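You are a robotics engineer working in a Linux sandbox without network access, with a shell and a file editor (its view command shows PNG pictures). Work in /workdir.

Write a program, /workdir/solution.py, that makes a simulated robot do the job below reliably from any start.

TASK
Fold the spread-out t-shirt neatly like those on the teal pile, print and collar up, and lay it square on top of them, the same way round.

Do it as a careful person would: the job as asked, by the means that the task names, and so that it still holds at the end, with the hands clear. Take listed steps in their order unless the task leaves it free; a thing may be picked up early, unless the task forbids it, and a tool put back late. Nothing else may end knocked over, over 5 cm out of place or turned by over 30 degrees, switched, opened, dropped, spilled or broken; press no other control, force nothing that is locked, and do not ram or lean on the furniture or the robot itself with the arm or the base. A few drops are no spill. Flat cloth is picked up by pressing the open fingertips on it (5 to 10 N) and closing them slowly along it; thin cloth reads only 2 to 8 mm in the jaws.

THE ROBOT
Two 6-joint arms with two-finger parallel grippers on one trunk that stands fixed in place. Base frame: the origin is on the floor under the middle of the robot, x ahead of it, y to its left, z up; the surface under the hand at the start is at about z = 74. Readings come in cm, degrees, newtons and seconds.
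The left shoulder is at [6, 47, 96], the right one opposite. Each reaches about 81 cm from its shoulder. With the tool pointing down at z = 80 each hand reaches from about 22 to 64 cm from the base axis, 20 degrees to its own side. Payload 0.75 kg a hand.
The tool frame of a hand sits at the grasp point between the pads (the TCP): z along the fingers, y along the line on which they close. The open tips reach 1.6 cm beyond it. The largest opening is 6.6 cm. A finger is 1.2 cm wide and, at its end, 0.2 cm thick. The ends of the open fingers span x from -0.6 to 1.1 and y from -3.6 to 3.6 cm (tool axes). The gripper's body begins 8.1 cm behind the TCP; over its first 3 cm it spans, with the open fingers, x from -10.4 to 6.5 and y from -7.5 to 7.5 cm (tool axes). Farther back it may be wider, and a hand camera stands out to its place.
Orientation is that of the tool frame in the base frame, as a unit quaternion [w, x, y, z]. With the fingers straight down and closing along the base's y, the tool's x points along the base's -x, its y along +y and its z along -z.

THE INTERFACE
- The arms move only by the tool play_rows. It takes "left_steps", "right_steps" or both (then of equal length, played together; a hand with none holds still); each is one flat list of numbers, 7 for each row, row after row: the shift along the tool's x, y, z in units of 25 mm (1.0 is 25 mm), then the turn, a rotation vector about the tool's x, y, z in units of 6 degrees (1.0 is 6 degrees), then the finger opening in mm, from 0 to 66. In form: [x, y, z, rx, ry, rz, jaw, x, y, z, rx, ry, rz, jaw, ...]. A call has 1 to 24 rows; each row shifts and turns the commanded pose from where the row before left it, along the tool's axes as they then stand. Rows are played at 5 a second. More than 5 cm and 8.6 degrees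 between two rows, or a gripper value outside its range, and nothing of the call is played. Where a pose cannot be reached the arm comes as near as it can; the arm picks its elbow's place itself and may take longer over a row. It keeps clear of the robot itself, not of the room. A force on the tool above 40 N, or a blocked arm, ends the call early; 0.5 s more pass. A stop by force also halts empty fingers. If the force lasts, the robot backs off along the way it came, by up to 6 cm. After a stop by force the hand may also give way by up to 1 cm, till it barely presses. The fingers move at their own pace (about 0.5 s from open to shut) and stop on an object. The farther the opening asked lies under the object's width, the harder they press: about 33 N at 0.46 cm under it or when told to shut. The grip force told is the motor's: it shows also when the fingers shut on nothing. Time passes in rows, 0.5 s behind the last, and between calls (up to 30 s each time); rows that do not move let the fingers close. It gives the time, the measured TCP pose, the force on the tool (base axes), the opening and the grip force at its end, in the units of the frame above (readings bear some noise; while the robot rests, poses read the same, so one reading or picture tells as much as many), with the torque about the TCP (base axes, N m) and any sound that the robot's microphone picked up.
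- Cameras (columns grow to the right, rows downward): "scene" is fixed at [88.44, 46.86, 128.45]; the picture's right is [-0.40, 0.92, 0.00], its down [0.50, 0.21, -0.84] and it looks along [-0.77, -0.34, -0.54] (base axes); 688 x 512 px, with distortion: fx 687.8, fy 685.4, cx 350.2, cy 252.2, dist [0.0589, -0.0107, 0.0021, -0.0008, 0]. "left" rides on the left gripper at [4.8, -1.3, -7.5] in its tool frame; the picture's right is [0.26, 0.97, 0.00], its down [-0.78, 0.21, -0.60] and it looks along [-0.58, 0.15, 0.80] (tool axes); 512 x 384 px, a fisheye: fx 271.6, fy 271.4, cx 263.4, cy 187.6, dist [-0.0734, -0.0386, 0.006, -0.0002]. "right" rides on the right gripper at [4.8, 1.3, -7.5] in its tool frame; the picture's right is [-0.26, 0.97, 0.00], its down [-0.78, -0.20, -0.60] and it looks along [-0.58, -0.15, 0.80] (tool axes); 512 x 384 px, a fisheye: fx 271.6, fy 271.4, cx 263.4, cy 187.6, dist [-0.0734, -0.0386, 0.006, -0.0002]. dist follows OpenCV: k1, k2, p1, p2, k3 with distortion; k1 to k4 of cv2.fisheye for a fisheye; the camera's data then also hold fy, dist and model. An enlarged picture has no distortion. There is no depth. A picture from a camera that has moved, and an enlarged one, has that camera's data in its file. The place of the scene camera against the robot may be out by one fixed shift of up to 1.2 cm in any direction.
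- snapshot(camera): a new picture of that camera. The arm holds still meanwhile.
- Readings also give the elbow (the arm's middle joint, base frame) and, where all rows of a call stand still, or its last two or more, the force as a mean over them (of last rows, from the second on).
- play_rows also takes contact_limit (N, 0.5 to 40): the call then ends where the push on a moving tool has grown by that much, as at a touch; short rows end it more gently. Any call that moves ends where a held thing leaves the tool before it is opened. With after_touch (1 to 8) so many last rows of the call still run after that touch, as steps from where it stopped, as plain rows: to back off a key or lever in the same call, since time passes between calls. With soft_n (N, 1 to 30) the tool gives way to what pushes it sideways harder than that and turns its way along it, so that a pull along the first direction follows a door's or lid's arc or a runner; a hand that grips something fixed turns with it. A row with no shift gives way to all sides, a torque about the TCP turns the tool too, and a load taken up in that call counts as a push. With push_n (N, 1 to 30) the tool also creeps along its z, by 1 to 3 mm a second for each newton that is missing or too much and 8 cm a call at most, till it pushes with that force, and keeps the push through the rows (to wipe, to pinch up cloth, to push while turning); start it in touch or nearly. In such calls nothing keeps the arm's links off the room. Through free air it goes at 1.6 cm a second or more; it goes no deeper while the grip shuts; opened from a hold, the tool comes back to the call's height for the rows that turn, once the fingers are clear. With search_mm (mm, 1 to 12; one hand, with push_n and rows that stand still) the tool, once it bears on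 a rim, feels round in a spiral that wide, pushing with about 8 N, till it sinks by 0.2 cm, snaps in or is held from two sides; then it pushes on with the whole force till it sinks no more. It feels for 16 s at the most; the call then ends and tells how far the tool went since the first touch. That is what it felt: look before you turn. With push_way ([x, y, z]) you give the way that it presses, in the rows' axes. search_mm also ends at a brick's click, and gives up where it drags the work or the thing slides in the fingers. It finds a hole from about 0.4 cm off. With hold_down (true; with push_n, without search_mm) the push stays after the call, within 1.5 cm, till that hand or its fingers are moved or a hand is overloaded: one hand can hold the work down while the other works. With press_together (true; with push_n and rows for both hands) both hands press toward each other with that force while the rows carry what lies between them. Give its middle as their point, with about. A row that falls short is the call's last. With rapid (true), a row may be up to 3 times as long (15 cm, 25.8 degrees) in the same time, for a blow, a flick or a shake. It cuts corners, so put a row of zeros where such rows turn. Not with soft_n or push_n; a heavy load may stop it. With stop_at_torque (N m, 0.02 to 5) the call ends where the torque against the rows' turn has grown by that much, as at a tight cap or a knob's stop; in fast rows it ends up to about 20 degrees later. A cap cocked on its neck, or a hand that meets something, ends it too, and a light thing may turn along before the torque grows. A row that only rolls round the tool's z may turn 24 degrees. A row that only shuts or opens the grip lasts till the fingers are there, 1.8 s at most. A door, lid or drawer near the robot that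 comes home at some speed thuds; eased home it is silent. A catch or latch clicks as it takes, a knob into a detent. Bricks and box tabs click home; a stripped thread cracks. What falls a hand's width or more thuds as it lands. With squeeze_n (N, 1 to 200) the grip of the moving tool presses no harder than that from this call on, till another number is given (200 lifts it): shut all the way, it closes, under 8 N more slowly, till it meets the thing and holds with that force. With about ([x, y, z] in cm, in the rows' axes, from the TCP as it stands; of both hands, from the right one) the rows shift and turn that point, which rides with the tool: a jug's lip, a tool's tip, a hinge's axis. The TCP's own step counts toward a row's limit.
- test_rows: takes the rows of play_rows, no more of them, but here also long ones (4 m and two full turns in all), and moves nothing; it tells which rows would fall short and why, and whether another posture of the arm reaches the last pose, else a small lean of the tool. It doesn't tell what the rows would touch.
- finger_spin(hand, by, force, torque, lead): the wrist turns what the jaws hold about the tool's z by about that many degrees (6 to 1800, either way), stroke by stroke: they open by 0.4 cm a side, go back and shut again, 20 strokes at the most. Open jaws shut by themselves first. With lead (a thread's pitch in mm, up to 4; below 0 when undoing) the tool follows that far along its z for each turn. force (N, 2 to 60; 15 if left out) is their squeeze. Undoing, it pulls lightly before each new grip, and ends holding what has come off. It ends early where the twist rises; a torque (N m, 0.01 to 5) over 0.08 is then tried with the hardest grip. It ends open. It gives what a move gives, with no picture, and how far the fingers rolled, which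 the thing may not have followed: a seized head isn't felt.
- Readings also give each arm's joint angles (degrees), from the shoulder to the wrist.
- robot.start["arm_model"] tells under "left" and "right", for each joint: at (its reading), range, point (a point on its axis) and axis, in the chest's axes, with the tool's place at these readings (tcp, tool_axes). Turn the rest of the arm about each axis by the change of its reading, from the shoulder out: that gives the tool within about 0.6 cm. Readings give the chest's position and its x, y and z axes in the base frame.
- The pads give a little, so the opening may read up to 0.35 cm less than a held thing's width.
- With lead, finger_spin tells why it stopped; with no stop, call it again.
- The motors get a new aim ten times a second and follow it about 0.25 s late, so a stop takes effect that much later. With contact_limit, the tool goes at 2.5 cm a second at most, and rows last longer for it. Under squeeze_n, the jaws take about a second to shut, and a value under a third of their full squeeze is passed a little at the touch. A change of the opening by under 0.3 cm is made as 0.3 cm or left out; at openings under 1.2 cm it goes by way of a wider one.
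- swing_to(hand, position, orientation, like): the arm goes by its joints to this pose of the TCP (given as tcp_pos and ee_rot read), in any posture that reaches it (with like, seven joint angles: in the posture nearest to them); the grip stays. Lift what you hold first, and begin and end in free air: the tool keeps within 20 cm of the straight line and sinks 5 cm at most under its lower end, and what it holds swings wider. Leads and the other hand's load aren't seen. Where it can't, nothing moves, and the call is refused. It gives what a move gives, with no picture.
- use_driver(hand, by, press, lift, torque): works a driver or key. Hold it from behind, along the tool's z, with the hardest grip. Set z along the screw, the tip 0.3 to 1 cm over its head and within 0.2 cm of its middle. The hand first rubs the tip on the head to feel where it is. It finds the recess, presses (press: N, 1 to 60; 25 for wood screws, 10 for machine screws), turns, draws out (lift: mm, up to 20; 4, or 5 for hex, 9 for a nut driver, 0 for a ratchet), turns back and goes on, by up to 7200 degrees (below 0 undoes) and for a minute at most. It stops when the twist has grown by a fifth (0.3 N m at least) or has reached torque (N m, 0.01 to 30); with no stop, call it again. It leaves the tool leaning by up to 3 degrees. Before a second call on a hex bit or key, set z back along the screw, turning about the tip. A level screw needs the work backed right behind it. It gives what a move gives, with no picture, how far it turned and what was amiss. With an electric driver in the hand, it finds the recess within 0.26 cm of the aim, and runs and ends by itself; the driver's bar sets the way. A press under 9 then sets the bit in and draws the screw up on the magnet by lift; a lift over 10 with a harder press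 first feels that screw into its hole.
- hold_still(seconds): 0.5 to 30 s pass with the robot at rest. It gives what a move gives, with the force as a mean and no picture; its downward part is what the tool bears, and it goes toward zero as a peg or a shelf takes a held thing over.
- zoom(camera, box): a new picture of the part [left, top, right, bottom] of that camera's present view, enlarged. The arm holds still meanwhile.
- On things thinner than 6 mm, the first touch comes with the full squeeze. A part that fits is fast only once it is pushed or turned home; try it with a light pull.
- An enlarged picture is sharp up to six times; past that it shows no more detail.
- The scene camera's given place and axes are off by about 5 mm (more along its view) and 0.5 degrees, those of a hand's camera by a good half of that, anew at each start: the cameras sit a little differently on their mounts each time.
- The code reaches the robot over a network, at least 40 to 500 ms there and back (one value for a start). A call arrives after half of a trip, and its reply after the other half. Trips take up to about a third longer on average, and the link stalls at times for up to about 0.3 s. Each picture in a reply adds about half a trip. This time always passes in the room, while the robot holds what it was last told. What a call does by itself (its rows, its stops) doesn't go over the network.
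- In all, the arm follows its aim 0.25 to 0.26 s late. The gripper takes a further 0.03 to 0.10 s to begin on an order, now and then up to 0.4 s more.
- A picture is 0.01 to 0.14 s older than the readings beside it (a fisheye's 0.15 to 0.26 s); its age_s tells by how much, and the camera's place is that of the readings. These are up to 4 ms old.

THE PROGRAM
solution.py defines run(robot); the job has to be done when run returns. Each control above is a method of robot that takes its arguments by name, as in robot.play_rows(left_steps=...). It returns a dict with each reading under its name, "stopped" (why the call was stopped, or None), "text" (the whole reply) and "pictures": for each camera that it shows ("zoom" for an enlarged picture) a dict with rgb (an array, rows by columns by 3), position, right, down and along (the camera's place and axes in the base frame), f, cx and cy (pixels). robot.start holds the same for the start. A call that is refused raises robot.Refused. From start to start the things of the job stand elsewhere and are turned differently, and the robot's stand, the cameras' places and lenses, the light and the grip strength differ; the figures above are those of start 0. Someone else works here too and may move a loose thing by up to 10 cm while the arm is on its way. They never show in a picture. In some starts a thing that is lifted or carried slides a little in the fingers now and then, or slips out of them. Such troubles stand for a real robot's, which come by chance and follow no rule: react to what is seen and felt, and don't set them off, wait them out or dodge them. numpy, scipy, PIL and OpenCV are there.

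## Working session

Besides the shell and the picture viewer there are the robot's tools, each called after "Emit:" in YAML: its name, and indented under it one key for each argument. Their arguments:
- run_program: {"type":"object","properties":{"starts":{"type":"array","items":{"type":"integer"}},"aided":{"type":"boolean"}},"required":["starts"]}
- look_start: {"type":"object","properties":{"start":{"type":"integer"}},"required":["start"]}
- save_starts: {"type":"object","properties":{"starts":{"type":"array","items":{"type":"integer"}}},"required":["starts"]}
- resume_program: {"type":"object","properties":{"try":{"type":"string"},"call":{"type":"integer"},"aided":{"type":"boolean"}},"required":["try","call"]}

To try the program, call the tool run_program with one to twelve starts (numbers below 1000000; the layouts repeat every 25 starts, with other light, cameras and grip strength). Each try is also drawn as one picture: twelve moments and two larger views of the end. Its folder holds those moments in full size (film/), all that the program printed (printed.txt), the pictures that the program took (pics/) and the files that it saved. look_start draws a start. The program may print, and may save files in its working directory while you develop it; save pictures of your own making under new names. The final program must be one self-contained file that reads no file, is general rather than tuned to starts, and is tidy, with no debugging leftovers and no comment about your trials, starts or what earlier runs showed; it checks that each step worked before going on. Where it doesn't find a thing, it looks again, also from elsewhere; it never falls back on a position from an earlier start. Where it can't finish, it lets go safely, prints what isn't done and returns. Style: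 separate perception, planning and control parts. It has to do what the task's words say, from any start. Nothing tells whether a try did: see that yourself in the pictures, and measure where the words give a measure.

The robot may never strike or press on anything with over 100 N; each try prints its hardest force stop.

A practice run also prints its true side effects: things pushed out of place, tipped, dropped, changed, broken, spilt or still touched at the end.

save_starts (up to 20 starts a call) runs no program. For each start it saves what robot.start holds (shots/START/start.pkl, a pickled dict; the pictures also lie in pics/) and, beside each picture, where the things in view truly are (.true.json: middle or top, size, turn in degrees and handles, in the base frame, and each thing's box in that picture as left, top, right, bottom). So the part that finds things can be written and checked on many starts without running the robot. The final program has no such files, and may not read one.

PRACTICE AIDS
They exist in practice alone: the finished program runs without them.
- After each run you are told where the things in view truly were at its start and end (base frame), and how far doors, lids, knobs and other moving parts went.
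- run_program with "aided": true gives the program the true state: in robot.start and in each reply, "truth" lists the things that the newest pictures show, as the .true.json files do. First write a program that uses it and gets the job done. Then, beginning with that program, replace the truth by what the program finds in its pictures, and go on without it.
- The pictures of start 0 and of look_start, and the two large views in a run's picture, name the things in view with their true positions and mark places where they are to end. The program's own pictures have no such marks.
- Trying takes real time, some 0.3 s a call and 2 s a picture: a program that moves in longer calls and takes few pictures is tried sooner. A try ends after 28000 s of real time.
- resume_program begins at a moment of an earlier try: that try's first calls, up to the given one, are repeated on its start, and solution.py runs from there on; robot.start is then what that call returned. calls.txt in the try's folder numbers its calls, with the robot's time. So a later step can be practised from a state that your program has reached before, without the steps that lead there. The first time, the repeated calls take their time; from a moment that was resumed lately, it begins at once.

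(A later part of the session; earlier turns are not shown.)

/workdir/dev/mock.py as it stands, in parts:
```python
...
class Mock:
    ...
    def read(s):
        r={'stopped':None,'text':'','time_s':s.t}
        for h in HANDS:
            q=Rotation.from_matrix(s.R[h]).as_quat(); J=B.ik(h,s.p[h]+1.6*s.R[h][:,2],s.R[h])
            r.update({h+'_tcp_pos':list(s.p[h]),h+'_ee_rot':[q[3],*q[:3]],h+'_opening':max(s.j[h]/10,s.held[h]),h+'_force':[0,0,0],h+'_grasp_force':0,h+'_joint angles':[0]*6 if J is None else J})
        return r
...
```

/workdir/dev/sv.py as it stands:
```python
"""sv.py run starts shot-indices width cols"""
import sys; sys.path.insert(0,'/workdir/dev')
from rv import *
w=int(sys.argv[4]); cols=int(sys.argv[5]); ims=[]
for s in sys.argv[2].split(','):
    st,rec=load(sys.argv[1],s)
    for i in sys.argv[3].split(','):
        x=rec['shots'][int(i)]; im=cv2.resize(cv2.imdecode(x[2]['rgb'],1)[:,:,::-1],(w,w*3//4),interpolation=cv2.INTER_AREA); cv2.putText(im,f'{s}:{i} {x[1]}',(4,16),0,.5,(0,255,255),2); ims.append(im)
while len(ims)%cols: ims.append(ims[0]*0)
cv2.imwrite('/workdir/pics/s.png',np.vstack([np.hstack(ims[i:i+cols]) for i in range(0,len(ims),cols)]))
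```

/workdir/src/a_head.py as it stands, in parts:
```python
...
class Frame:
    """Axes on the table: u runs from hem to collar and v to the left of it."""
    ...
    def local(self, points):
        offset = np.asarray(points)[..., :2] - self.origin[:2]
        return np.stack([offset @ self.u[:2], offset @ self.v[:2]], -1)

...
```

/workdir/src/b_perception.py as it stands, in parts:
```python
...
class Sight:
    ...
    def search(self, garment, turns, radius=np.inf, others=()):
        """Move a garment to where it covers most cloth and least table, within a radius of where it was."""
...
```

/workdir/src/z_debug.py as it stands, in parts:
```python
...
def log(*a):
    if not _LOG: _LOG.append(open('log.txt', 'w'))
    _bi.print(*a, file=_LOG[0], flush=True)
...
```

View /workdir/pics/s.png

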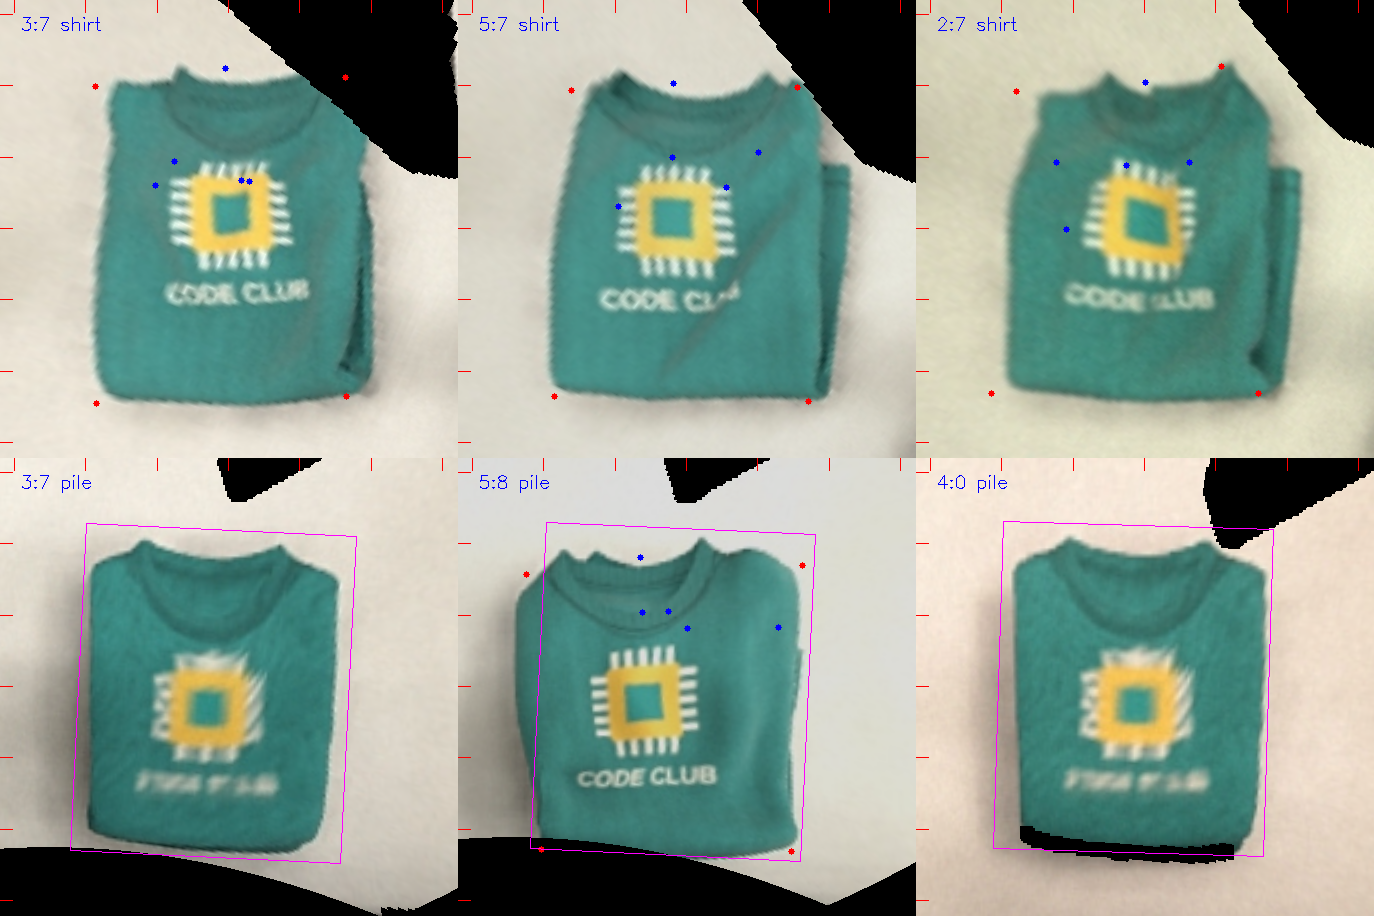

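```bash
cd /workdir; cat > dev/tab.py <<'E'
import re,sys,numpy as np
exec(open('/workdir/src/a_head.py').read())
run=sys.argv[1]
for s in sys.argv[2].split(','):
    L=open(f'/workdir/runs/{run}_start{s}/log.txt').read().split('\n'); F=None; out=[]; tag=None
    print('== start',s)
    for l in L:
        m=re.match(r'STATE.*pose=\[(.*?)\].*folds=\[(.*?)\]',l)
        if m:
            v=[float(x) for x in m.group(1).split()]; G=Frame(v[:2],v[2])
            if out: print('\n'.join(out)); print('   -> origin moved',F.local(G.origin).round(1),'collar',(F.local(G(45,0))-[45,0]).round(1),'folds',' '.join(m.group(2).split())); out=[]
            F=G
        m=re.match(r'\[\d+ .*?\] (\S+) rows=(\d+)',l)
        if m:
            tag=m.group(1) if re.search(sys.argv[3] if len(sys.argv)>3 else 'pinch|^fold_side',m.group(1)) else None
            if tag: out.append(f'  {tag[:12]:12}{m.group(2):>3}')
        m=re.match(r'    ([lr]) p=\[(.*?)\] dp=\[(.*?)\] tilt=(\d+) F=\[(.*?)\] op=(\S+) g=(\S+)',l)
        if m and tag:
            p=np.array([float(x) for x in m.group(2).split()]); q=F.local(p)
            out[-1]+=f' | {m.group(1)} {q[0]:5.1f} {q[1]:5.1f} {p[2]:5.1f} t{m.group(4):>2} Fz{m.group(5).split()[2]:>4} op{m.group(6):>5} g{m.group(7):>5}'
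E
python3 dev/tab.py 016 1,2,3,4,5 | cut -c1-130 | grep -v "^  press<pinch<  [23] " | head -75
```

```text
== start 1
  press<pinch< 14 | l  32.2  23.6  74.5 t 1 Fz  5. op 0.29 g  5.0 | r   2.5  14.7  74.6 t 4 Fz  8. op 0.42 g 21.6
  fold_side<ru 12 | l  32.3   0.4  77.3 t 2 Fz  2. op 0.28 g  4.3 | r   1.9   7.5  77.3 t 4 Fz  1. op  0.4 g 21.4
  fold_side<ru  6 | l  32.4  -6.3  76.1 t 2 Fz  1. op 2.48 g  0.1 | r   1.9   2.0  75.8 t 4 Fz  2. op  2.5 g  0.0
   -> origin moved [-0.5  1.5] collar [-0.5  1.5] folds 8.3 8.1 99. 99. -99. -99.
  press<pinch< 14 | l  32.3 -23.5  74.6 t 1 Fz  7. op 0.34 g  3.2 | r   2.7 -14.6  74.5 t 6 Fz  7. op 0.38 g  4.4
  fold_side<ru 12 | l  32.4  -1.4  78.5 t 1 Fz  1. op  0.3 g  2.2 | r   1.5  -7.9  76.7 t 3 Fz -1. op 0.35 g  3.8
  fold_side<ru  6 | l  32.4   5.1  76.2 t 2 Fz -3. op  2.5 g  0.0 | r   2.2  -2.7  76.2 t 3 Fz -2. op 2.45 g  0.0
   -> origin moved [-0.2 -2.2] collar [-0.2 -3.6] folds 9.8 9.2 9.2 7.5 -99. -99.
  press<pinch< 14 | l  42.1  -7.1  74.7 t12 Fz 10. op 0.14 g  1.0 | r  42.0   6.1  74.7 t15 Fz  8. op 0.35 g 21.4
   -> origin moved [55.2 15.2] collar [-32.2   0.3] folds 8.7 9.9 8.5 10.2 21.8 25.7
  press<pinch< 14 | l  25.7   6.7  74.9 t10 Fz  8. op 0.86 g 10.6 | r  25.4  -6.4  75.2 t14 Fz  9. op  0.7 g 17.9
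   -> origin moved [0. 0.] collar [0. 0.] folds 8.7 9.9 8.5 10.2 21.8 25.7
== start 2
  press<pinch< 14 | l  32.5  23.6  74.6 t 2 Fz  8. op 0.21 g 34.0 | r   2.4  14.5  74.7 t 0 Fz  8. op 0.49 g  3.4
  fold_side<ru 12 | l  32.4   0.3  77.3 t 2 Fz  0. op 0.21 g 32.6 | r   2.0   7.2  77.5 t 1 Fz  1. op 0.31 g 32.7
  fold_side<ru  6 | l  32.4  -6.4  75.8 t 2 Fz  2. op 2.52 g  0.0 | r   2.0   1.9  76.0 t 1 Fz  1. op  2.5 g  0.0
   -> origin moved [-0.4  1.1] collar [-0.4  1.7] folds 8.8 8. 99. 99. -99. -99.
  press<pinch< 14 | l  32.4 -23.4  75.0 t 2 Fz  8. op 0.21 g 32.6 | r   2.5 -14.8  74.6 t 3 Fz  8. op 0.57 g  4.7
  fold_side<ru 12 | l  32.6  -1.0  78.5 t 2 Fz  1. op 0.21 g 33.0 | r   1.6  -7.0  77.0 t 2 Fz -2. op 0.34 g 32.9
  fold_side<ru  6 | l  32.6   5.2  76.3 t 3 Fz -1. op 2.52 g  0.0 | r   2.2  -2.1  76.2 t 2 Fz -2. op 2.55 g  0.2
   -> origin moved [-0.6 -0.7] collar [-0.7 -2.6] folds 9.4 8.3 9.2 8.4 -99. -99.
  press<pinch< 14 | l  42.1  -7.1  74.9 t10 Fz  7. op 0.18 g 32.8 | r  42.0   6.2  74.7 t11 Fz  9. op 0.42 g 32.9
   -> origin moved [53.6  4.9] collar [-36.1  -0.8] folds 10.2 8.1 8.4 10.1 22.7 21.8
== start 3
  press<pinch< 14 | l  32.1  23.6  74.7 t 2 Fz  9. op  0.3 g 12.7 | r   2.5  14.4  74.5 t 1 Fz  7. op 0.44 g  6.8
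  fold_side<ru 12 | l  32.6   0.6  77.1 t 5 Fz  0. op  0.3 g 12.2 | r   2.0   7.5  77.0 t 2 Fz  1. op 0.41 g  5.4
  fold_side<ru  6 | l  32.5  -6.2  76.0 t 4 Fz  1. op 2.52 g  0.1 | r   2.0   1.9  76.0 t 2 Fz  1. op 2.52 g  0.0
   -> origin moved [-0.9  2.1] collar [-0.9  1.8] folds 7.3 8.8 99. 99. -99. -99.
  press<pinch< 14 | l  32.2 -23.3  75.2 t 4 Fz  7. op 0.37 g  4.8 | r   2.5 -14.7  74.7 t 4 Fz  7. op 0.37 g  4.9
  fold_side<ru 12 | l  32.5  -1.3  78.4 t 3 Fz  2. op 0.37 g  4.3 | r   1.4  -8.9  76.6 t 2 Fz -2. op 0.37 g  4.2
  fold_side<ru  6 | l  32.5   5.0  76.2 t 4 Fz -2. op 2.44 g  0.1 | r   2.3  -3.7  76.2 t 2 Fz -2. op 2.44 g  0.1
   -> origin moved [-0.6 -2.8] collar [-0.6 -3.6] folds 9.3 10. 8.6 6.9 -99. -99.
  press<pinch< 14 | l  42.2  -6.5  75.2 t13 Fz  9. op  0.0 g  0.2 | r  41.5   6.9  74.7 t12 Fz  6. op  0.3 g  5.3
  press<pinch< 14 | l  41.2  -7.0  75.3 t13 Fz  8. op 0.44 g 33.1
   -> origin moved [48.1 -1.3] collar [-41.9  -1.3] folds 9.2 8.6 8.9 8.5 21.8 21.9
== start 4
  press<pinch< 14 | l  32.3  23.5  74.4 t 1 Fz  5. op 0.22 g 33.0 | r   2.5  14.7  75.1 t 0 Fz  8. op 0.32 g 32.8
  fold_side<ru 12 | l  32.2   0.5  77.2 t 1 Fz  1. op 0.22 g 32.6 | r   1.5   7.5  76.6 t 2 Fz -0. op 0.32 g 32.9
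  fold_side<ru  6 | l  32.6  -6.3  76.1 t 2 Fz  1. op 2.52 g  0.0 | r   2.3   1.9  76.7 t 1 Fz  1. op 2.52 g  0.0
   -> origin moved [-0.7  2. ] collar [-0.7  1.7] folds 6.8 8.2 99. 99. -99. -99.
  press<pinch< 14 | l  32.2 -23.7  74.6 t 2 Fz  7. op 0.29 g  4.0 | r   2.5 -14.7  75.1 t 3 Fz  7. op  0.5 g  4.0
  fold_side<ru 12 | l  32.2  -1.8  78.6 t 1 Fz  2. op 0.29 g  4.2 | r   1.6  -9.2  76.8 t 2 Fz -1. op 0.25 g 32.9
  fold_side<ru  6 | l  32.4   4.4  76.2 t 1 Fz -2. op 2.48 g  0.0 | r   2.1  -4.0  76.1 t 3 Fz -3. op 2.45 g  0.0
   -> origin moved [-0.3 -0.4] collar [-0.3 -1.8] folds 7.1 7. 9.8 10.4 -99. -99.
  press<pinch< 14 | l  42.1  -6.9  74.7 t13 Fz  9. op  0.0 g 25.8 | r  41.7   6.4  75.1 t11 Fz  6. op 0.65 g  6.7
  press<pinch< 14 | l  41.1  -7.4  74.7 t12 Fz  8. op 0.54 g  4.7
   -> origin moved [54.9 -1.1] collar [-35.1  -0.7] folds 10.7 9.8 8.1 7.4 23.8 23.6
== start 5
  press<pinch< 14 | l  32.5  23.6  74.7 t 3 Fz  6. op 0.26 g  7.6 | r   2.2  14.6  74.3 t 2 Fz  7. op 0.29 g 29.7
  fold_side<ru 12 | l  32.8   0.3  77.1 t 5 Fz  2. op 0.23 g  7.2 | r   2.1   7.4  77.5 t 2 Fz  0. op 0.29 g 29.8
  fold_side<ru  6 | l  32.3  -6.2  75.8 t 4 Fz  2. op 2.55 g  0.6 | r   1.9   1.9  76.1 t 2 Fz  2. op  2.5 g  0.1
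   -> origin moved [0.  1.4] collar [0.  1.4] folds 9.3 8.6 99. 99. -99. -99.
  press<pinch< 14 | l  32.6 -23.8  75.1 t 4 Fz  8. op 0.49 g  6.3 | r   2.5 -14.7  74.1 t 3 Fz  6. op 0.57 g  2.6
  fold_side<ru 12 | l  32.6  -0.6  78.8 t 4 Fz  1. op 0.47 g  6.6 | r   1.7  -6.5  77.3 t 3 Fz -0. op 0.31 g 30.0
  fold_side<ru  6 | l  32.6   5.7  76.1 t 4 Fz -2. op 2.47 g  0.0 | r   2.1  -1.3  76.1 t 4 Fz -2. op 2.52 g  0.1
   -> origin moved [-0.2 -0.2] collar [-0.3 -3. ] folds 9.4 8.5 9. 7.9 -99. -99.
  press<pinch< 14 | l  42.0  -6.7  75.3 t13 Fz  7. op 0.47 g  3.5 | r  42.2   6.8  74.4 t12 Fz  8. op 0.18 g 30.0
   -> origin moved [51.3  6.9] collar [-38.   -1.1] folds 8.8 8.6 9.3 10.5 22.5 22.5
  press<pinch< 14 | l  24.7   6.7  75.8 t13 Fz  8. op 0.96 g 29.9 | r  24.1  -6.8  74.7 t13 Fz  9. op 0.68 g 21.4
   -> origin moved [0. 0.] collar [0. 0.] folds 8.8 8.6 9.3 10.5 22.5 22.5
```

```bash
cd /workdir; for s in 0 1 2 3 4 5; do echo "== $s"; grep -E "TRUE" runs/016_start$s/log.txt | sed -n '3,8p' | cut -c1-170; done; python3 dev/sv.py 016 3,4,5 22,25,26,40,43,44 460 3
```

```text
== 0
   TRUE [[-0.3, -16.3], [0.1, 3.6], [33.1, -5.5], [34.2, -24.8], [42.9, 0.5]] top 75.9
   TRUE [[-0.1, -16.4], [0.3, 4.0], [33.3, -5.5], [34.3, -24.9], [43.4, 0.4]] top 75.8
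   TRUE [[0.1, -2.4], [0.2, 4.8], [33.2, -4.4], [33.2, 6.8], [43.1, 1.1]] top 76.4
   TRUE [[1.3, -2.9], [2.0, 4.7], [34.5, -5.6], [34.6, 5.7], [44.3, -0.0]] top 76.2
   hem used 32.4 TRUE [[31.6, 1.9], [32.9, -5.7]]
   TRUE [[44.1, 3.8], [43.6, -4.1], [32.9, 3.8], [14.2, 5.7], [33.9, -8.9]] top 78.8
== 1
   TRUE [[0.2, -16.8], [1.2, 2.8], [33.3, -7.0], [35.0, -24.9], [43.3, 0.5]] top 76.6
   TRUE [[0.2, -17.0], [1.4, 2.8], [33.4, -7.2], [34.9, -25.0], [43.4, 0.3]] top 76.4
   TRUE [[0.3, -3.8], [1.4, 3.9], [33.1, -6.0], [32.7, 6.6], [43.3, 1.2]] top 76.6
   TRUE [[0.6, -4.8], [1.5, 3.2], [33.6, -7.7], [33.3, 5.0], [43.7, -0.2]] top 76.4
   hem used 32.3 TRUE [[30.6, 3.0], [31.6, -4.9]]
   TRUE [[44.9, 3.9], [42.4, -3.2], [31.1, -0.3], [27.6, 8.3], [37.5, -6.6]] top 80.9
== 2
   TRUE [[-0.2, -16.0], [0.2, 3.1], [33.2, -6.7], [34.5, -24.6], [43.0, 0.9]] top 75.9
   TRUE [[0.2, -16.1], [0.5, 3.8], [33.6, -6.6], [34.7, -24.6], [43.6, 0.6]] top 75.9
   TRUE [[1.0, -1.6], [0.5, 4.0], [33.5, -6.3], [33.3, 6.5], [43.4, 0.8]] top 76.2
   TRUE [[2.6, -2.0], [2.3, 4.0], [34.8, -7.6], [34.7, 5.3], [44.5, -0.3]] top 76.2
   hem used 32.1 TRUE [[29.6, 1.8], [30.4, -4.3]]
   TRUE [[38.1, 1.2], [38.3, -3.2], [33.6, 5.5], [38.3, 6.2], [43.9, -0.1]] top 77.8
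== 3
   TRUE [[-0.1, -16.2], [1.1, 2.4], [35.4, -5.4], [34.3, -24.6], [43.0, 0.7]] top 76.7
   TRUE [[0.2, -16.3], [1.4, 2.1], [35.8, -5.6], [34.4, -24.7], [43.7, 0.4]] top 76.9
   TRUE [[0.2, -3.0], [1.5, 3.8], [35.6, -4.2], [33.6, 7.6], [43.4, 1.7]] top 76.9
   TRUE [[1.0, -5.4], [2.4, 1.3], [36.7, -6.1], [34.2, 5.4], [44.1, -0.2]] top 76.9
   hem used 32.0 TRUE [[31.3, 4.2], [29.6, -2.2]]
   TRUE [[38.0, 3.8], [36.7, -1.5], [36.4, 5.1], [36.7, -0.9], [44.6, 0.2]] top 78.0
== 4
   TRUE [[-0.1, -16.3], [1.2, -0.1], [33.8, -7.8], [34.5, -25.1], [43.2, 0.2]] top 76.2
   TRUE [[0.1, -16.4], [1.1, 1.0], [34.1, -7.8], [34.7, -25.0], [43.6, 0.1]] top 76.0
   TRUE [[1.5, -2.9], [1.1, 0.6], [33.6, -8.8], [33.0, 4.3], [43.4, -1.0]] top 76.4
   TRUE [[2.6, -2.2], [2.7, 0.2], [34.4, -8.1], [34.1, 4.8], [44.1, -0.4]] top 78.1
   hem used 32.0 TRUE [[29.5, 4.1], [29.7, -0.5]]
   TRUE [[39.3, 4.4], [39.6, -0.5], [35.2, 6.4], [41.6, 1.9], [39.8, -3.0]] top 78.9
== 5
   TRUE [[-0.1, -16.1], [0.0, 4.6], [33.2, -5.8], [34.5, -24.6], [42.9, 0.7]] top 75.7
   TRUE [[0.2, -16.2], [0.1, 5.0], [33.3, -5.7], [34.7, -24.6], [43.3, 0.7]] top 75.8
   TRUE [[0.8, -1.6], [0.1, 4.5], [33.3, -5.5], [33.2, 7.7], [43.2, 0.6]] top 76.4
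   TRUE [[1.7, -1.6], [1.1, 4.8], [34.4, -6.1], [34.2, 7.1], [44.2, -0.0]] top 76.2
   hem used 32.1 TRUE [[30.6, 1.9], [31.2, -4.4]]
   TRUE [[38.8, 1.0], [39.1, -5.0], [35.3, 4.7], [36.7, -2.8], [44.0, 0.9]] top 77.4
```

View /workdir/pics/s.png

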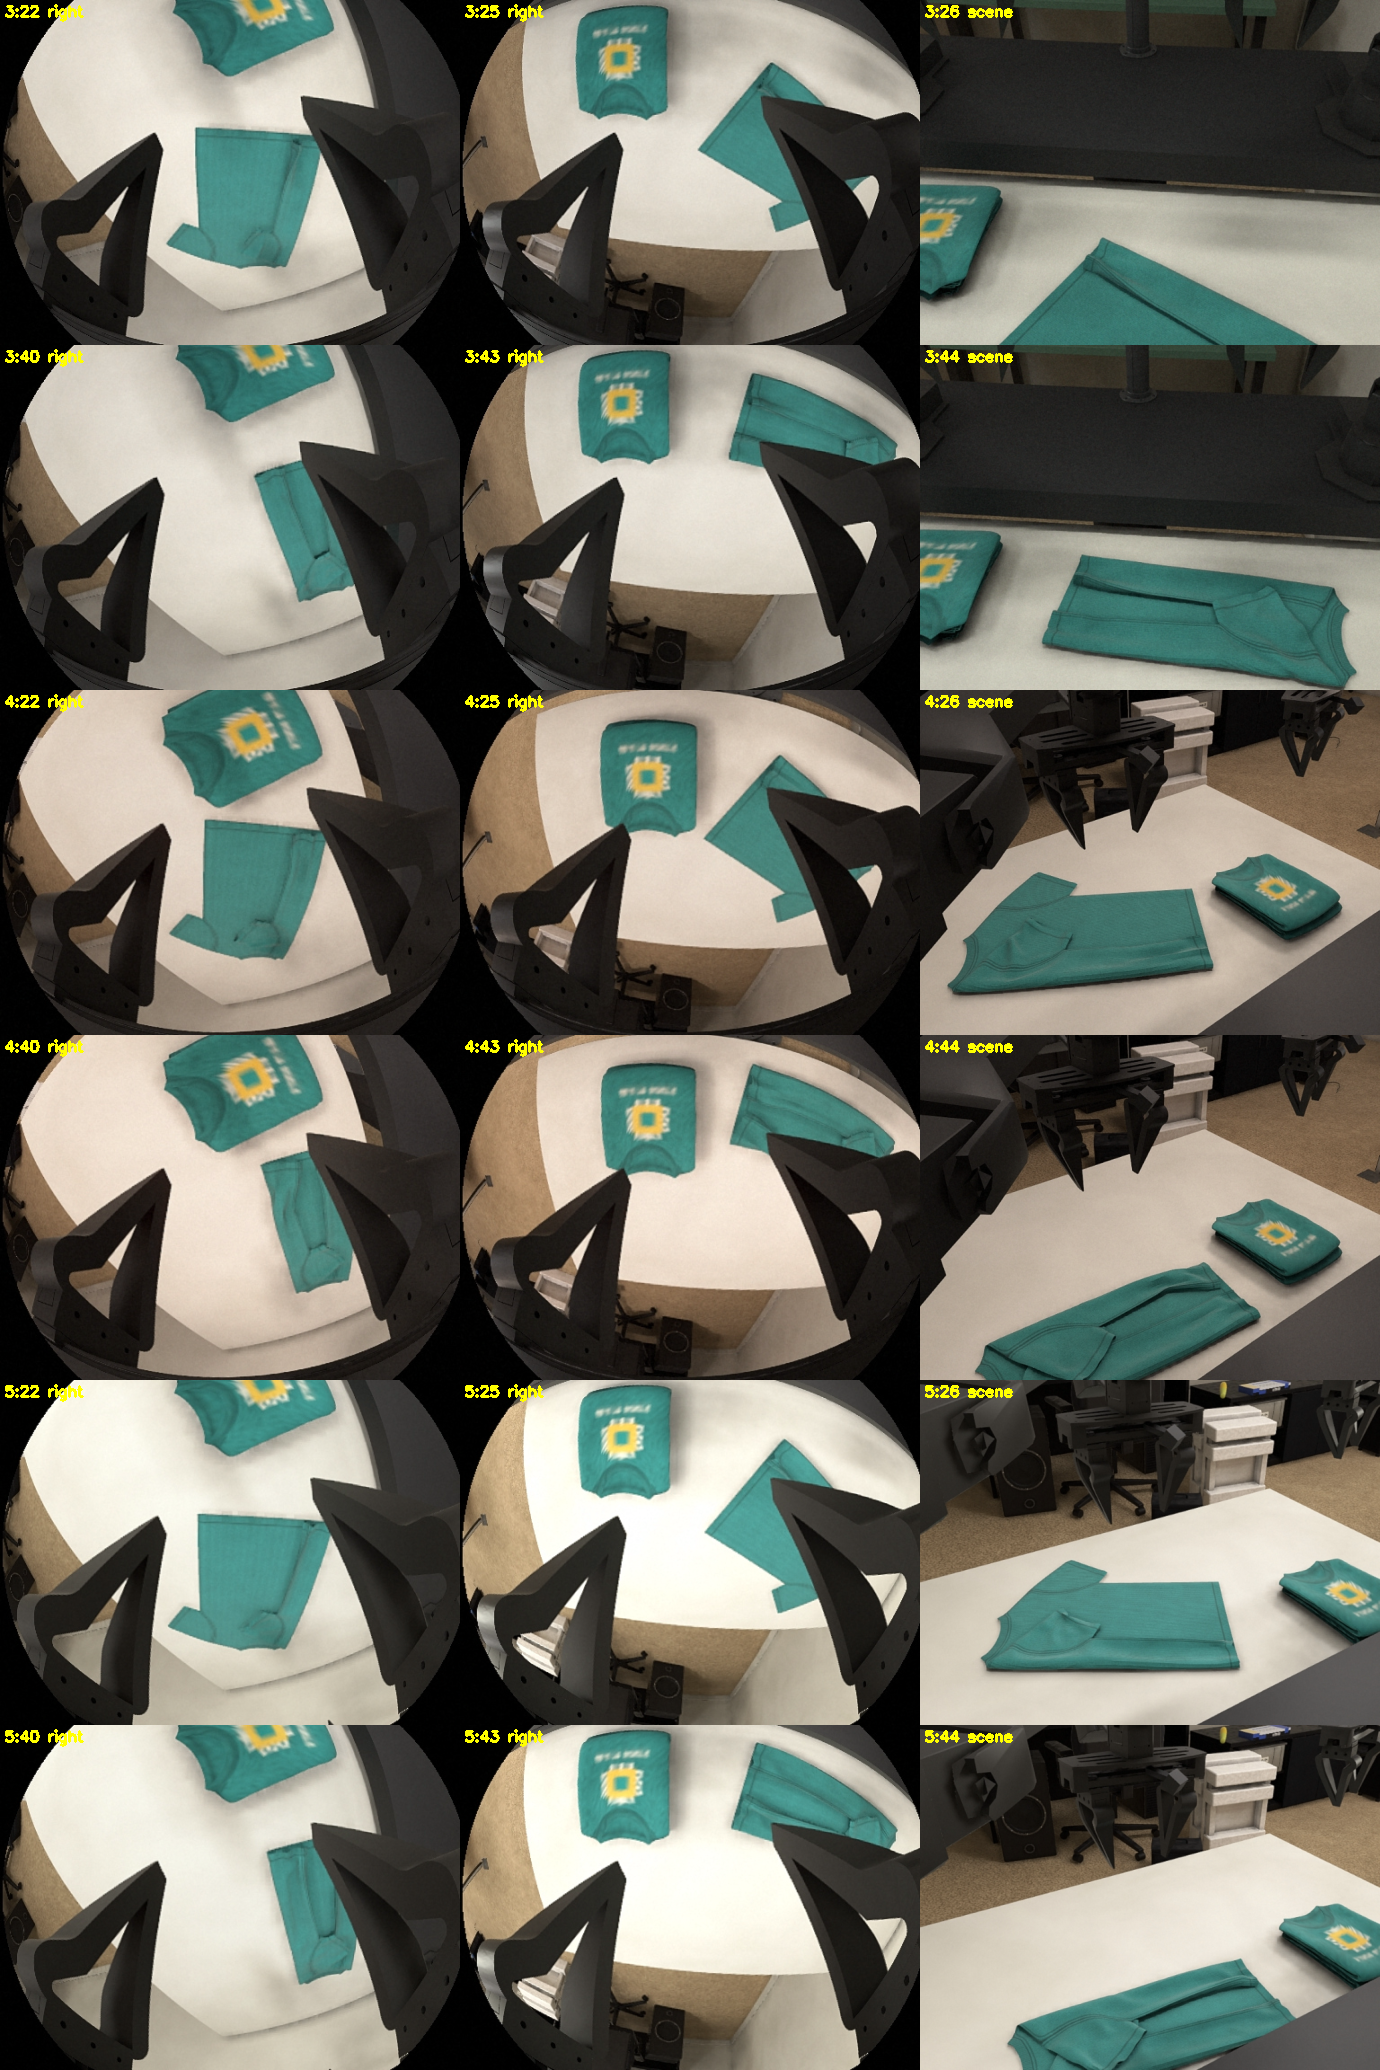

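```bash
cd /workdir; for s in 2 3 4; do grep -A7 "hem used" runs/016_start$s/log.txt | cut -c1-140; grep -A1 "shots=66" runs/016_start$s/log.txt | cut -c1-140; done; for r in 012_start1 013_start2 014_start5 015_start0; do echo == $r; tail -32 runs/$r/log.txt | cut -c1-170; done 2>/dev/null | head -120
```

```text
   hem used 32.1 TRUE [[29.6, 1.8], [30.4, -4.3]]
[105 t=132.1 real=1588] fold_across<run rows=13 
    l p=[55.5  9.6 77.9] dp=[-0.1  0.3 -0.6] tilt=11 F=[-3.  1.  1.] op=0.18 g=32.5 q=[33, 66, 0, 31, 10, 76, 100]
    r p=[55.7 -5.2 77.7] dp=[-0.4 -0.1 -0.8] tilt=18 F=[-5. -4.  2.] op=0.39 g=33.2 q=[37, 66, 0, 33, 12, 67, 100]
[106 t=134.1 real=1607] fold_across<run rows=6 
    l p=[60.3  9.4 76.8] dp=[-0.1  0.4 -1.1] tilt=20 F=[-6.  3.  1.] op=2.5 g=0.1 q=[31, 68, 0, 32, 12, 63, 94]
    r p=[60.8 -5.  76.2] dp=[-0.4 -0.2 -1.8] tilt=30 F=[ 4.  2. -1.] op=2.5 g=0.1 q=[34, 67, 0, 36, 16, 49, 92]
[107 t=139.5 real=1624] travel<look_from<observe rows=24 
STATE observe shots=66 pose=[17.2 -4.7  9.9] size=1.000 h=2.0 folds=[10.2  8.1  8.4 10.1 22.7 21.8] sup=0.97/1.00 miss=-8.3..1.0 pile=[ 33.8
   TRUE [[38.1, 1.2], [38.3, -3.2], [33.6, 5.5], [38.3, 6.2], [43.9, -0.1]] top 77.8
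   hem used 32.0 TRUE [[31.3, 4.2], [29.6, -2.2]]
[109 t=147.6 real=1678] fold_across<run rows=13 
    l p=[55.2  8.  78.1] dp=[ 0.   0.2 -0.3] tilt=16 F=[0. 0. 3.] op=0.41 g=32.8 q=[33, 67, 0, 30, 14, 75, 104]
    r p=[55.1 -6.3 78.2] dp=[-0.   0.3 -0.3] tilt=16 F=[2. 2. 2.] op=0.3 g=4.4 q=[36, 67, 0, 29, 12, 72, 104]
[110 t=149.6 real=1696] fold_across<run rows=6 
    l p=[59.9  7.9 76.5] dp=[-0.1  0.3 -1.1] tilt=24 F=[ 4. -2.  1.] op=2.52 g=0.1 q=[30, 67, 0, 36, 17, 59, 97]
    r p=[59.1 -6.6 76. ] dp=[-0.7  0.3 -1.8] tilt=25 F=[-2. -1.  1.] op=2.48 g=0.1 q=[33, 66, 0, 38, 15, 54, 96]
[111 t=154.9 real=1715] travel<look_from<observe rows=23 
STATE observe shots=66 pose=[ 21.9   2.4 357.8] size=0.996 h=2.6 folds=[ 9.2  8.6  8.9  8.5 21.8 21.9] sup=1.00/1.00 miss=-1.4..1.1 pile=[ 3
   TRUE [[38.0, 3.8], [36.7, -1.5], [36.4, 5.1], [36.7, -0.9], [44.6, 0.2]] top 78.0
   hem used 32.0 TRUE [[29.5, 4.1], [29.7, -0.5]]
[108 t=139.8 real=1695] fold_across<run rows=13 
    l p=[55.7  8.3 77.9] dp=[-0.4 -0.2 -0.6] tilt=16 F=[-6.  4.  1.] op=0.29 g=33.1 q=[33, 65, 0, 33, 13, 72, 95]
    r p=[55.4 -5.9 77.7] dp=[-0.2 -0.  -0.8] tilt=17 F=[3. 2. 3.] op=0.36 g=32.9 q=[36, 66, 0, 32, 12, 68, 103]
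[109 t=141.7 real=1711] fold_across<run rows=6 
    l p=[60.6  8.9 75.1] dp=[-0.6  0.4 -2.8] tilt=25 F=[ 7. -4. -3.] op=2.48 g=0.0 q=[30, 67, 0, 36, 16, 56, 87]
    r p=[60.  -6.8 75.8] dp=[-0.4 -0.8 -2.2] tilt=26 F=[ 6.  4. -2.] op=2.48 g=0.0 q=[33, 67, 0, 37, 15, 53, 96]
[110 t=147.1 real=1725] travel<look_from<observe rows=24 
STATE observe shots=66 pose=[ 15.5   3.6 356.5] size=0.998 h=2.3 folds=[10.7  9.8  8.1  7.4 23.8 23.6] sup=1.00/1.00 miss=-7.9..1.4 pile=[ 3
   TRUE [[39.3, 4.4], [39.6, -0.5], [35.2, 6.4], [41.6, 1.9], [39.8, -3.0]] top 78.9
== 012_start1
0 -150 30 0 left hand would fall short: d=22 (d=22: joint 2 at its end (1 is at the shoulder); short by 1.6 cm and 0.0 degrees; another posture of the arm reaches the las
0 -210 -30 0 left hand would fall short: d=22 (d=22: joint 2 at its end (1 is at the shoulder); short by 1.6 cm and 0.0 degrees; another posture of the arm reaches the la
0 -135 -45 0 left hand would fall short: d=22 (d=22: joint 2 at its end (1 is at the shoulder); short by 1.6 cm and 0.0 degrees; another posture of the arm reaches the la
0 -225 45 0 left hand would fall short: d=0, 3, 4, 5 (d=0: joint 6 at its end (1 is at the shoulder); short by 0.1 cm and 15.0 degrees; another posture of the arm reaches
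0 -90 90 0 left hand would fall short: d=22 (d=22: joint 2 at its end (1 is at the shoulder); short by 1.7 cm and 0.0 degrees; another posture of the arm reaches the last
0 -90 -90 0 left hand would fall short: d=22 (d=22: joint 2 at its end (1 is at the shoulder); short by 1.6 cm and 0.0 degrees; another posture of the arm reaches the las
0 -45 45 0 left hand would fall short: d=22 (d=22: joint 2 at its end (1 is at the shoulder); short by 1.7 cm and 0.0 degrees; another posture of the arm reaches the last
0 45 -45 0 left hand would fall short: d=22 (d=22: joint 2 at its end (1 is at the shoulder); short by 1.8 cm and 0.0 degrees; another posture of the arm reaches the last
90 0 0 0 every row is in reach
90 0 0 12 every row is in reach
90 -180 0 0 every row is in reach
90 -180 0 12 every row is in reach
90 0 180 0 every row is in reach
90 0 180 12 every row is in reach
90 -180 180 0 left hand would fall short: d=12 (d=12: the arm would meet the other arm; short by 0.5 cm and 0.0 degrees; another posture of the arm reaches the last pose)
90 -180 180 12 every row is in reach
90 -150 30 0 right hand would fall short: d=11 (d=11: the arm would meet the other arm; short by 0.5 cm and 0.0 degrees; another posture of the arm reaches the last pose)
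90 -150 30 12 every row is in reach
90 -210 -30 0 left hand would fall short: d=12 (d=12: the arm would meet the other arm; short by 0.4 cm and 0.0 degrees; another posture of the arm reaches the last pose)
90 -210 -30 12 every row is in reach
90 -135 -45 0 every row is in reach
90 -135 -45 12 every row is in reach
90 -225 45 0 every row is in reach
90 -225 45 12 every row is in reach
90 -90 90 0 every row is in reach
90 -90 90 12 every row is in reach
90 -90 -90 0 every row is in reach
90 -90 -90 12 every row is in reach
90 -45 45 0 every row is in reach
90 -45 45 12 every row is in reach
90 45 -45 0 left hand would fall short: d=0, 3 (d=0: joint 6 at its end (1 is at the shoulder); short by 0.1 cm and 15.0 degrees; another posture of the arm reaches the l
90 45 -45 12 left hand would fall short: d=0, 3, 4, 5, 6, 7, 8, 9, 10, 11, 12, 13, 14, 15, 16, 17 (d=0: joint 6 at its end (1 is at the shoulder); short by 0.1 cm and 15.
== 013_start2
[1] snap left real=1
21.11492363235065
[2 t=69.5 real=3] hover 
    l p=[35.5 15.1 77.3] dp=[ 0.1 -0.   1.1] dR=[-0.8 -0.4  0. ] F=[0.4, 0.0, 1.5] op=5.46 g=0.1 q=[47, 31, 0, 100, 0, 48, 40]
[3 t=72.9 real=25] pinch 
    l p=[35.4 14.6 74.8] dp=[ 0.2  0.3 -1.5] dR=[-0.8 -0.4  0.1] F=[-1.9, 3.7, 8.2] op=0.73 g=17.0 q=[47, 34, 0, 99, 0, 44, 41]
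[4] snap scene real=27
[5 t=76.1 real=45] lift 
    l p=[ 34.    4.9 101.3] dp=[-0.4 -0.3 -0.7] dR=[ 0.5  0.3 -0.3] F=[-4.2, 4.5, -3.0] op=0.68 g=16.1 q=[56, 31, 0, 49, 0, 98, 50]
[6] snap scene real=46
[7 t=77.6 real=53] down 
    l p=[33.5 -1.3 98.7] dp=[ -2.5 -21.5  21.7] dR=[ 0.6  0.2 -0.3] F=[-0.7, 2.2, -0.3] op=0.68 g=15.9 q=[60, 53, 0, 14, 0, 111, 54]
    >> left hand out of reach, approached as far as the arm can: row 3 (row 3: the arm is stretched; short by 0.9 cm and 0.0 degrees)
[8 t=80.9 real=70] lay 
    l p=[35.9 22.  76.1] dp=[-0.3 -0.1 -0.7] dR=[0.2 0.8 0.3] F=[2.8, -2.9, -1.6] op=4.5 g=0.4 q=[39, 27, 0, 110, 0, 42, 33]
[9 t=81.9 real=75]  
    l p=[35.8 22.3 82.8] dp=[-0.4  0.2 -1. ] dR=[0.2 1.1 0.5] F=[-0.7, 0.0, -2.5] op=4.47 g=0.1 q=[39, 18, 0, 109, 0, 53, 33]
    r p=[ 28.9 -20.1 105.8] dp=[ 0.1 -0.1 -0.7] dR=[-0.6  0.5 -0. ] F=[-1.7, 0.0, -1.7] op=6.6 g=0.0 q=[49, 0, 0, 87, 0, 94, 14]
[10 t=83.7 real=79] yaw 
    l p=[ 28.8   9.6 104. ] dp=[-0.3  0.4 -0. ] dR=[-0.2 -0.  -0.1] F=[-2.0, 3.4, -2.5] op=6.6 g=0.1 q=[58, 15, 0, 70, 0, 94, 58]
    r p=[ 29.1 -23.8  99.8] dp=[ 0.1  0.2 -0.2] dR=[-0.3  0.6  0.5] F=[2.0, 2.8, 1.0] op=6.6 g=0.0 q=[44, -4, 0, 104, 0, 81, 44]
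[11] snap left real=80
[13] snap scene real=81
TRUE [[2.8, -0.2], [5.1, 3.2], [16.1, -4.3], [19.2, 7.5], [7.3, 3.3]] z [74.6, 76.2, 76.1, 74.8, 76.3] top 78.4 open 0.24
[[23.7 -8.4]
 [27.4  7.1]
 [ 7.1 10.8]
 [ 3.7 -5.4]]
== 014_start5
    l p=[ 45.6 -16.2 101.5] dp=[ 0.3  0.  -1.7] dR=[1.4 0.9 0. ] F=[1.8, -2.5, 1.3] op=0.75 g=8.3 q=[54, 54, 0, 26, 17, 46, 115]
    r p=[ 45.8 -30.3 101.9] dp=[ 0.2  0.3 -1.3] dR=[-0.3  1.8  0.7] F=[4.9, 2.2, 0.1] op=0.83 g=6.3 q=[22, 15, 0, 74, 0, 92, 90]
[28 t=120.7 real=442] lift 
    l p=[ 45.2 -18.  101.3] dp=[ 0.2  0.1 -1.9] dR=[1.8 1.4 0.2] F=[-4.3, 4.2, -0.9] op=0.75 g=7.9 q=[55, 55, 0, 25, 18, 41, 114]
    r p=[ 45.6 -31.9 101.9] dp=[ 0.4  0.5 -1.3] dR=[-0.2  1.8  0.4] F=[4.7, 3.9, 0.4] op=0.83 g=6.9 q=[26, 14, 0, 76, -11, 91, 94]
[29] snap scene real=445
TRUE [[-12.6, -3.2], [-14.8, 5.4], [-14.3, -6.8], [-10.6, -10.9], [-14.4, -0.7]] z [82.4, 83.9, 89.7, 98.5, 83.7] top 103.6 open 0.1
[30 t=126.6 real=475] down 
    l p=[ 25.2 -19.9  84.3] dp=[ 0.   0.2 -0.6] dR=[ 0.6  0.3 -0.2] F=[0.9, -5.4, 1.0] op=0.75 g=7.6 q=[71, 61, 0, 32, 10, 57, 137]
    r p=[ 25.6 -34.5  84.6] dp=[ 0.1 -0.  -0.3] dR=[-0.1  1.   0.3] F=[2.6, 4.6, -0.9] op=0.83 g=6.5 q=[21, -8, 0, 142, 16, 48, 78]
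[31 t=128.3 real=488] down 
    l p=[ 23.1 -20.1  80.5] dp=[ 0.1  0.3 -0.7] dR=[ 0.6  0.3 -0. ] F=[-2.1, 4.3, 2.1] op=0.75 g=7.9 q=[73, 65, 0, 32, 9, 55, 139]
    r p=[ 23.5 -34.8  81.1] dp=[ 0.2  0.  -0.1] dR=[0.2 0.1 0.3] F=[1.4, 4.3, 0.5] op=0.83 g=6.9 q=[22, -5, 0, 149, 20, 37, 74]
TRUE [[-7.7, -3.4], [-7.4, 5.3], [-1.0, -5.8], [8.7, -9.8], [-7.5, -0.2]] z [79.0, 79.7, 80.2, 77.4, 79.0] top 82.9 open 0.26
[32 t=130.2 real=501] lay 
    l p=[ 23.2 -20.3  79.7] dp=[ 0.7  0.6 -1.5] dR=[1.2 0.6 0.6] F=[3.4, -6.7, 2.1] op=4.45 g=0.0 q=[73, 65, 0, 32, 9, 54, 140]
    r p=[ 22.8 -35.1  80.5] dp=[ 0.3 -0.2 -0.3] dR=[-0.3  0.4  0.2] F=[2.9, 2.0, -2.2] op=4.52 g=0.1 q=[22, -5, 0, 150, 20, 36, 74]
[33 t=131.5 real=509]  
    l p=[ 23.2 -20.4  87.4] dp=[-0.2  0.4 -1.8] dR=[ 1.2  0.6 -0.3] F=[-1.3, 2.6, 0.6] op=4.47 g=0.1 q=[73, 67, 0, 13, 8, 71, 142]
    r p=[ 23.3 -35.2  88.1] dp=[-0.2 -0.3 -0.7] dR=[-0.6  1.2  0.4] F=[0.6, 0.5, -2.7] op=4.52 g=0.0 q=[21, -18, 0, 143, 14, 57, 82]
    >> left hand out of reach, approached as far as the arm can: row 2 (row 2: joint 2 at its end (1 is at the shoulder); short by 0.9 cm and 0.0 degrees)
[34 t=134.9 real=511] yaw 
    l p=[33.5 24.7 99.3] dp=[ 0.5 -0.3 -0.7] dR=[-0.2  0.3  0.3] F=[3.7, -1.7, 0.7] op=6.6 g=0.0 q=[38, 0, 0, 99, 0, 80, 39]
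    r p=[ 30.1 -27.7 104.1] dp=[-0.  -0.2  0.1] dR=[ 0.1 -0.5 -0.8] F=[-2.2, -1.6, -2.3] op=6.58 g=0.0 q=[38, -9, 0, 101, 0, 87, 39]
[35] snap right real=512
[37] snap scene real=515
TRUE [[-7.7, -3.4], [-7.3, 5.4], [-1.2, -5.9], [8.8, -9.7], [-7.5, -0.2]] z [79.0, 79.7, 80.1, 77.5, 79.0] top 82.9 open 0.26
{'name': 'spread teal t-shirt', 'centre': [29.9, -26.8, 79.4], 'corners': [[39.7, -37.9, 78.2], [40.0, -18.1, 80.1], [20.8, -19.5, 80.0], [21.2, -35.6, 79.0]], 'top_z': 8
[[-6.4 10.5]
 [-7.1 -9.3]
 [12.2 -8.2]
 [12.   7.9]]
== 015_start0
[3 t=61.5 real=7] hover 
    l p=[40.4 -6.1 75.7] dp=[ 0.1 -0.5  0.2] dR=[-0.  -0.1  0.1] F=[1.1, -0.4, 1.5] op=3.99 g=0.0 q=[57, 65, 0, 37, 0, 66, 46]
    r p=[26.2 -4.1 76.4] dp=[0.3 0.  0.9] dR=[ 0.3 -0.4 -0.1] F=[-0.1, -0.5, 1.5] op=3.99 g=0.1 q=[64, 38, 0, 88, 0, 52, 106]
[4 t=71.0 real=78] pinch 
    l p=[40.7 -5.5 74.6] dp=[ 0.5 -1.  -0.9] dR=[-0.9 -0.6  0.1] F=[-0.4, 0.5, 8.1] op=0.24 g=33.2 q=[56, 63, 0, 41, 0, 62, 45]
    r p=[26.5 -3.7 74.4] dp=[ 0.8 -0.2 -1.2] dR=[ 0.8 -0.7 -0.7] F=[-1.6, -5.4, 7.1] op=0.38 g=34.0 q=[64, 40, 0, 88, 0, 50, 106]
[5] snap scene real=81
[6 t=75.3 real=108] raise 
    l p=[39.8 -9.9 96.2] dp=[-0.3  0.1 -2.8] dR=[ 2.9  1.7 -0.2] F=[3.5, -7.4, -0.2] op=0.24 g=33.0 q=[59, 50, 0, 29, 0, 73, 48]
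    r p=[25.  -8.6 97.3] dp=[-0.2 -0.1 -1.7] dR=[-2.   0.6 -0. ] F=[1.3, 0.4, -2.2] op=0.38 g=33.2 q=[63, 15, 0, 82, 0, 83, 104]
[7] snap scene real=110
TRUE [[4.4, 3.1], [4.6, -4.9], [-13.4, 2.7], [-13.0, -10.9], [-23.7, -1.7]] z [98.9, 99.3, 76.0, 77.5, 74.2] top 99.3 open 0.31
collar -24.69752984328287
[8 t=80.3 real=142] over 
    l p=[42.3 14.  78.7] dp=[-0.2 -0.   0.2] dR=[0.5 0.6 0.1] F=[0.4, -0.9, 1.5] op=0.24 g=33.0 q=[42, 39, 0, 81, 0, 60, 31]
    r p=[27.5 15.1 77.3] dp=[-0.1 -0.4 -1.2] dR=[-1.4  0.4 -0.1] F=[1.1, 5.1, -0.4] op=0.35 g=32.8 q=[70, 67, 0, 31, 0, 65, 111]
[9 t=82.2 real=156] lay 
    l p=[42.7 18.4 76.5] dp=[-0.5  0.4 -1.1] dR=[1.4 1.8 0.2] F=[4.1, -3.0, -1.7] op=2.52 g=0.1 q=[38, 38, 0, 88, 0, 55, 27]
    r p=[28.  19.7 77.9] dp=[-0.2 -0.2 -0.8] dR=[-1.   0.5  0.2] F=[-0.2, -1.0, 1.3] op=2.45 g=0.0 q=[71, 67, 0, 33, 0, 49, 112]
[10 t=83.3 real=162]  
    l p=[42.6 18.5 83. ] dp=[-0.6  0.5 -1.7] dR=[1.7 1.9 0.1] F=[0.5, -0.3, -2.8] op=2.52 g=0.1 q=[38, 31, 0, 86, 0, 65, 27]
    r p=[27.7 19.3 82.1] dp=[-0.5 -0.6 -3.6] dR=[-3.   1.1  0.1] F=[0.6, -1.2, -2.3] op=2.45 g=0.0 q=[71, 63, 0, 32, 0, 55, 112]
[11 t=86.7 real=169] yaw 
    l p=[ 28.7   7.9 103.3] dp=[ 0.1  0.1 -0.7] dR=[ 1.4  0.7 -0.1] F=[-1.9, 3.7, -2.1] op=6.54 g=0.1 q=[59, 20, 0, 64, 0, 96, 59]
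```

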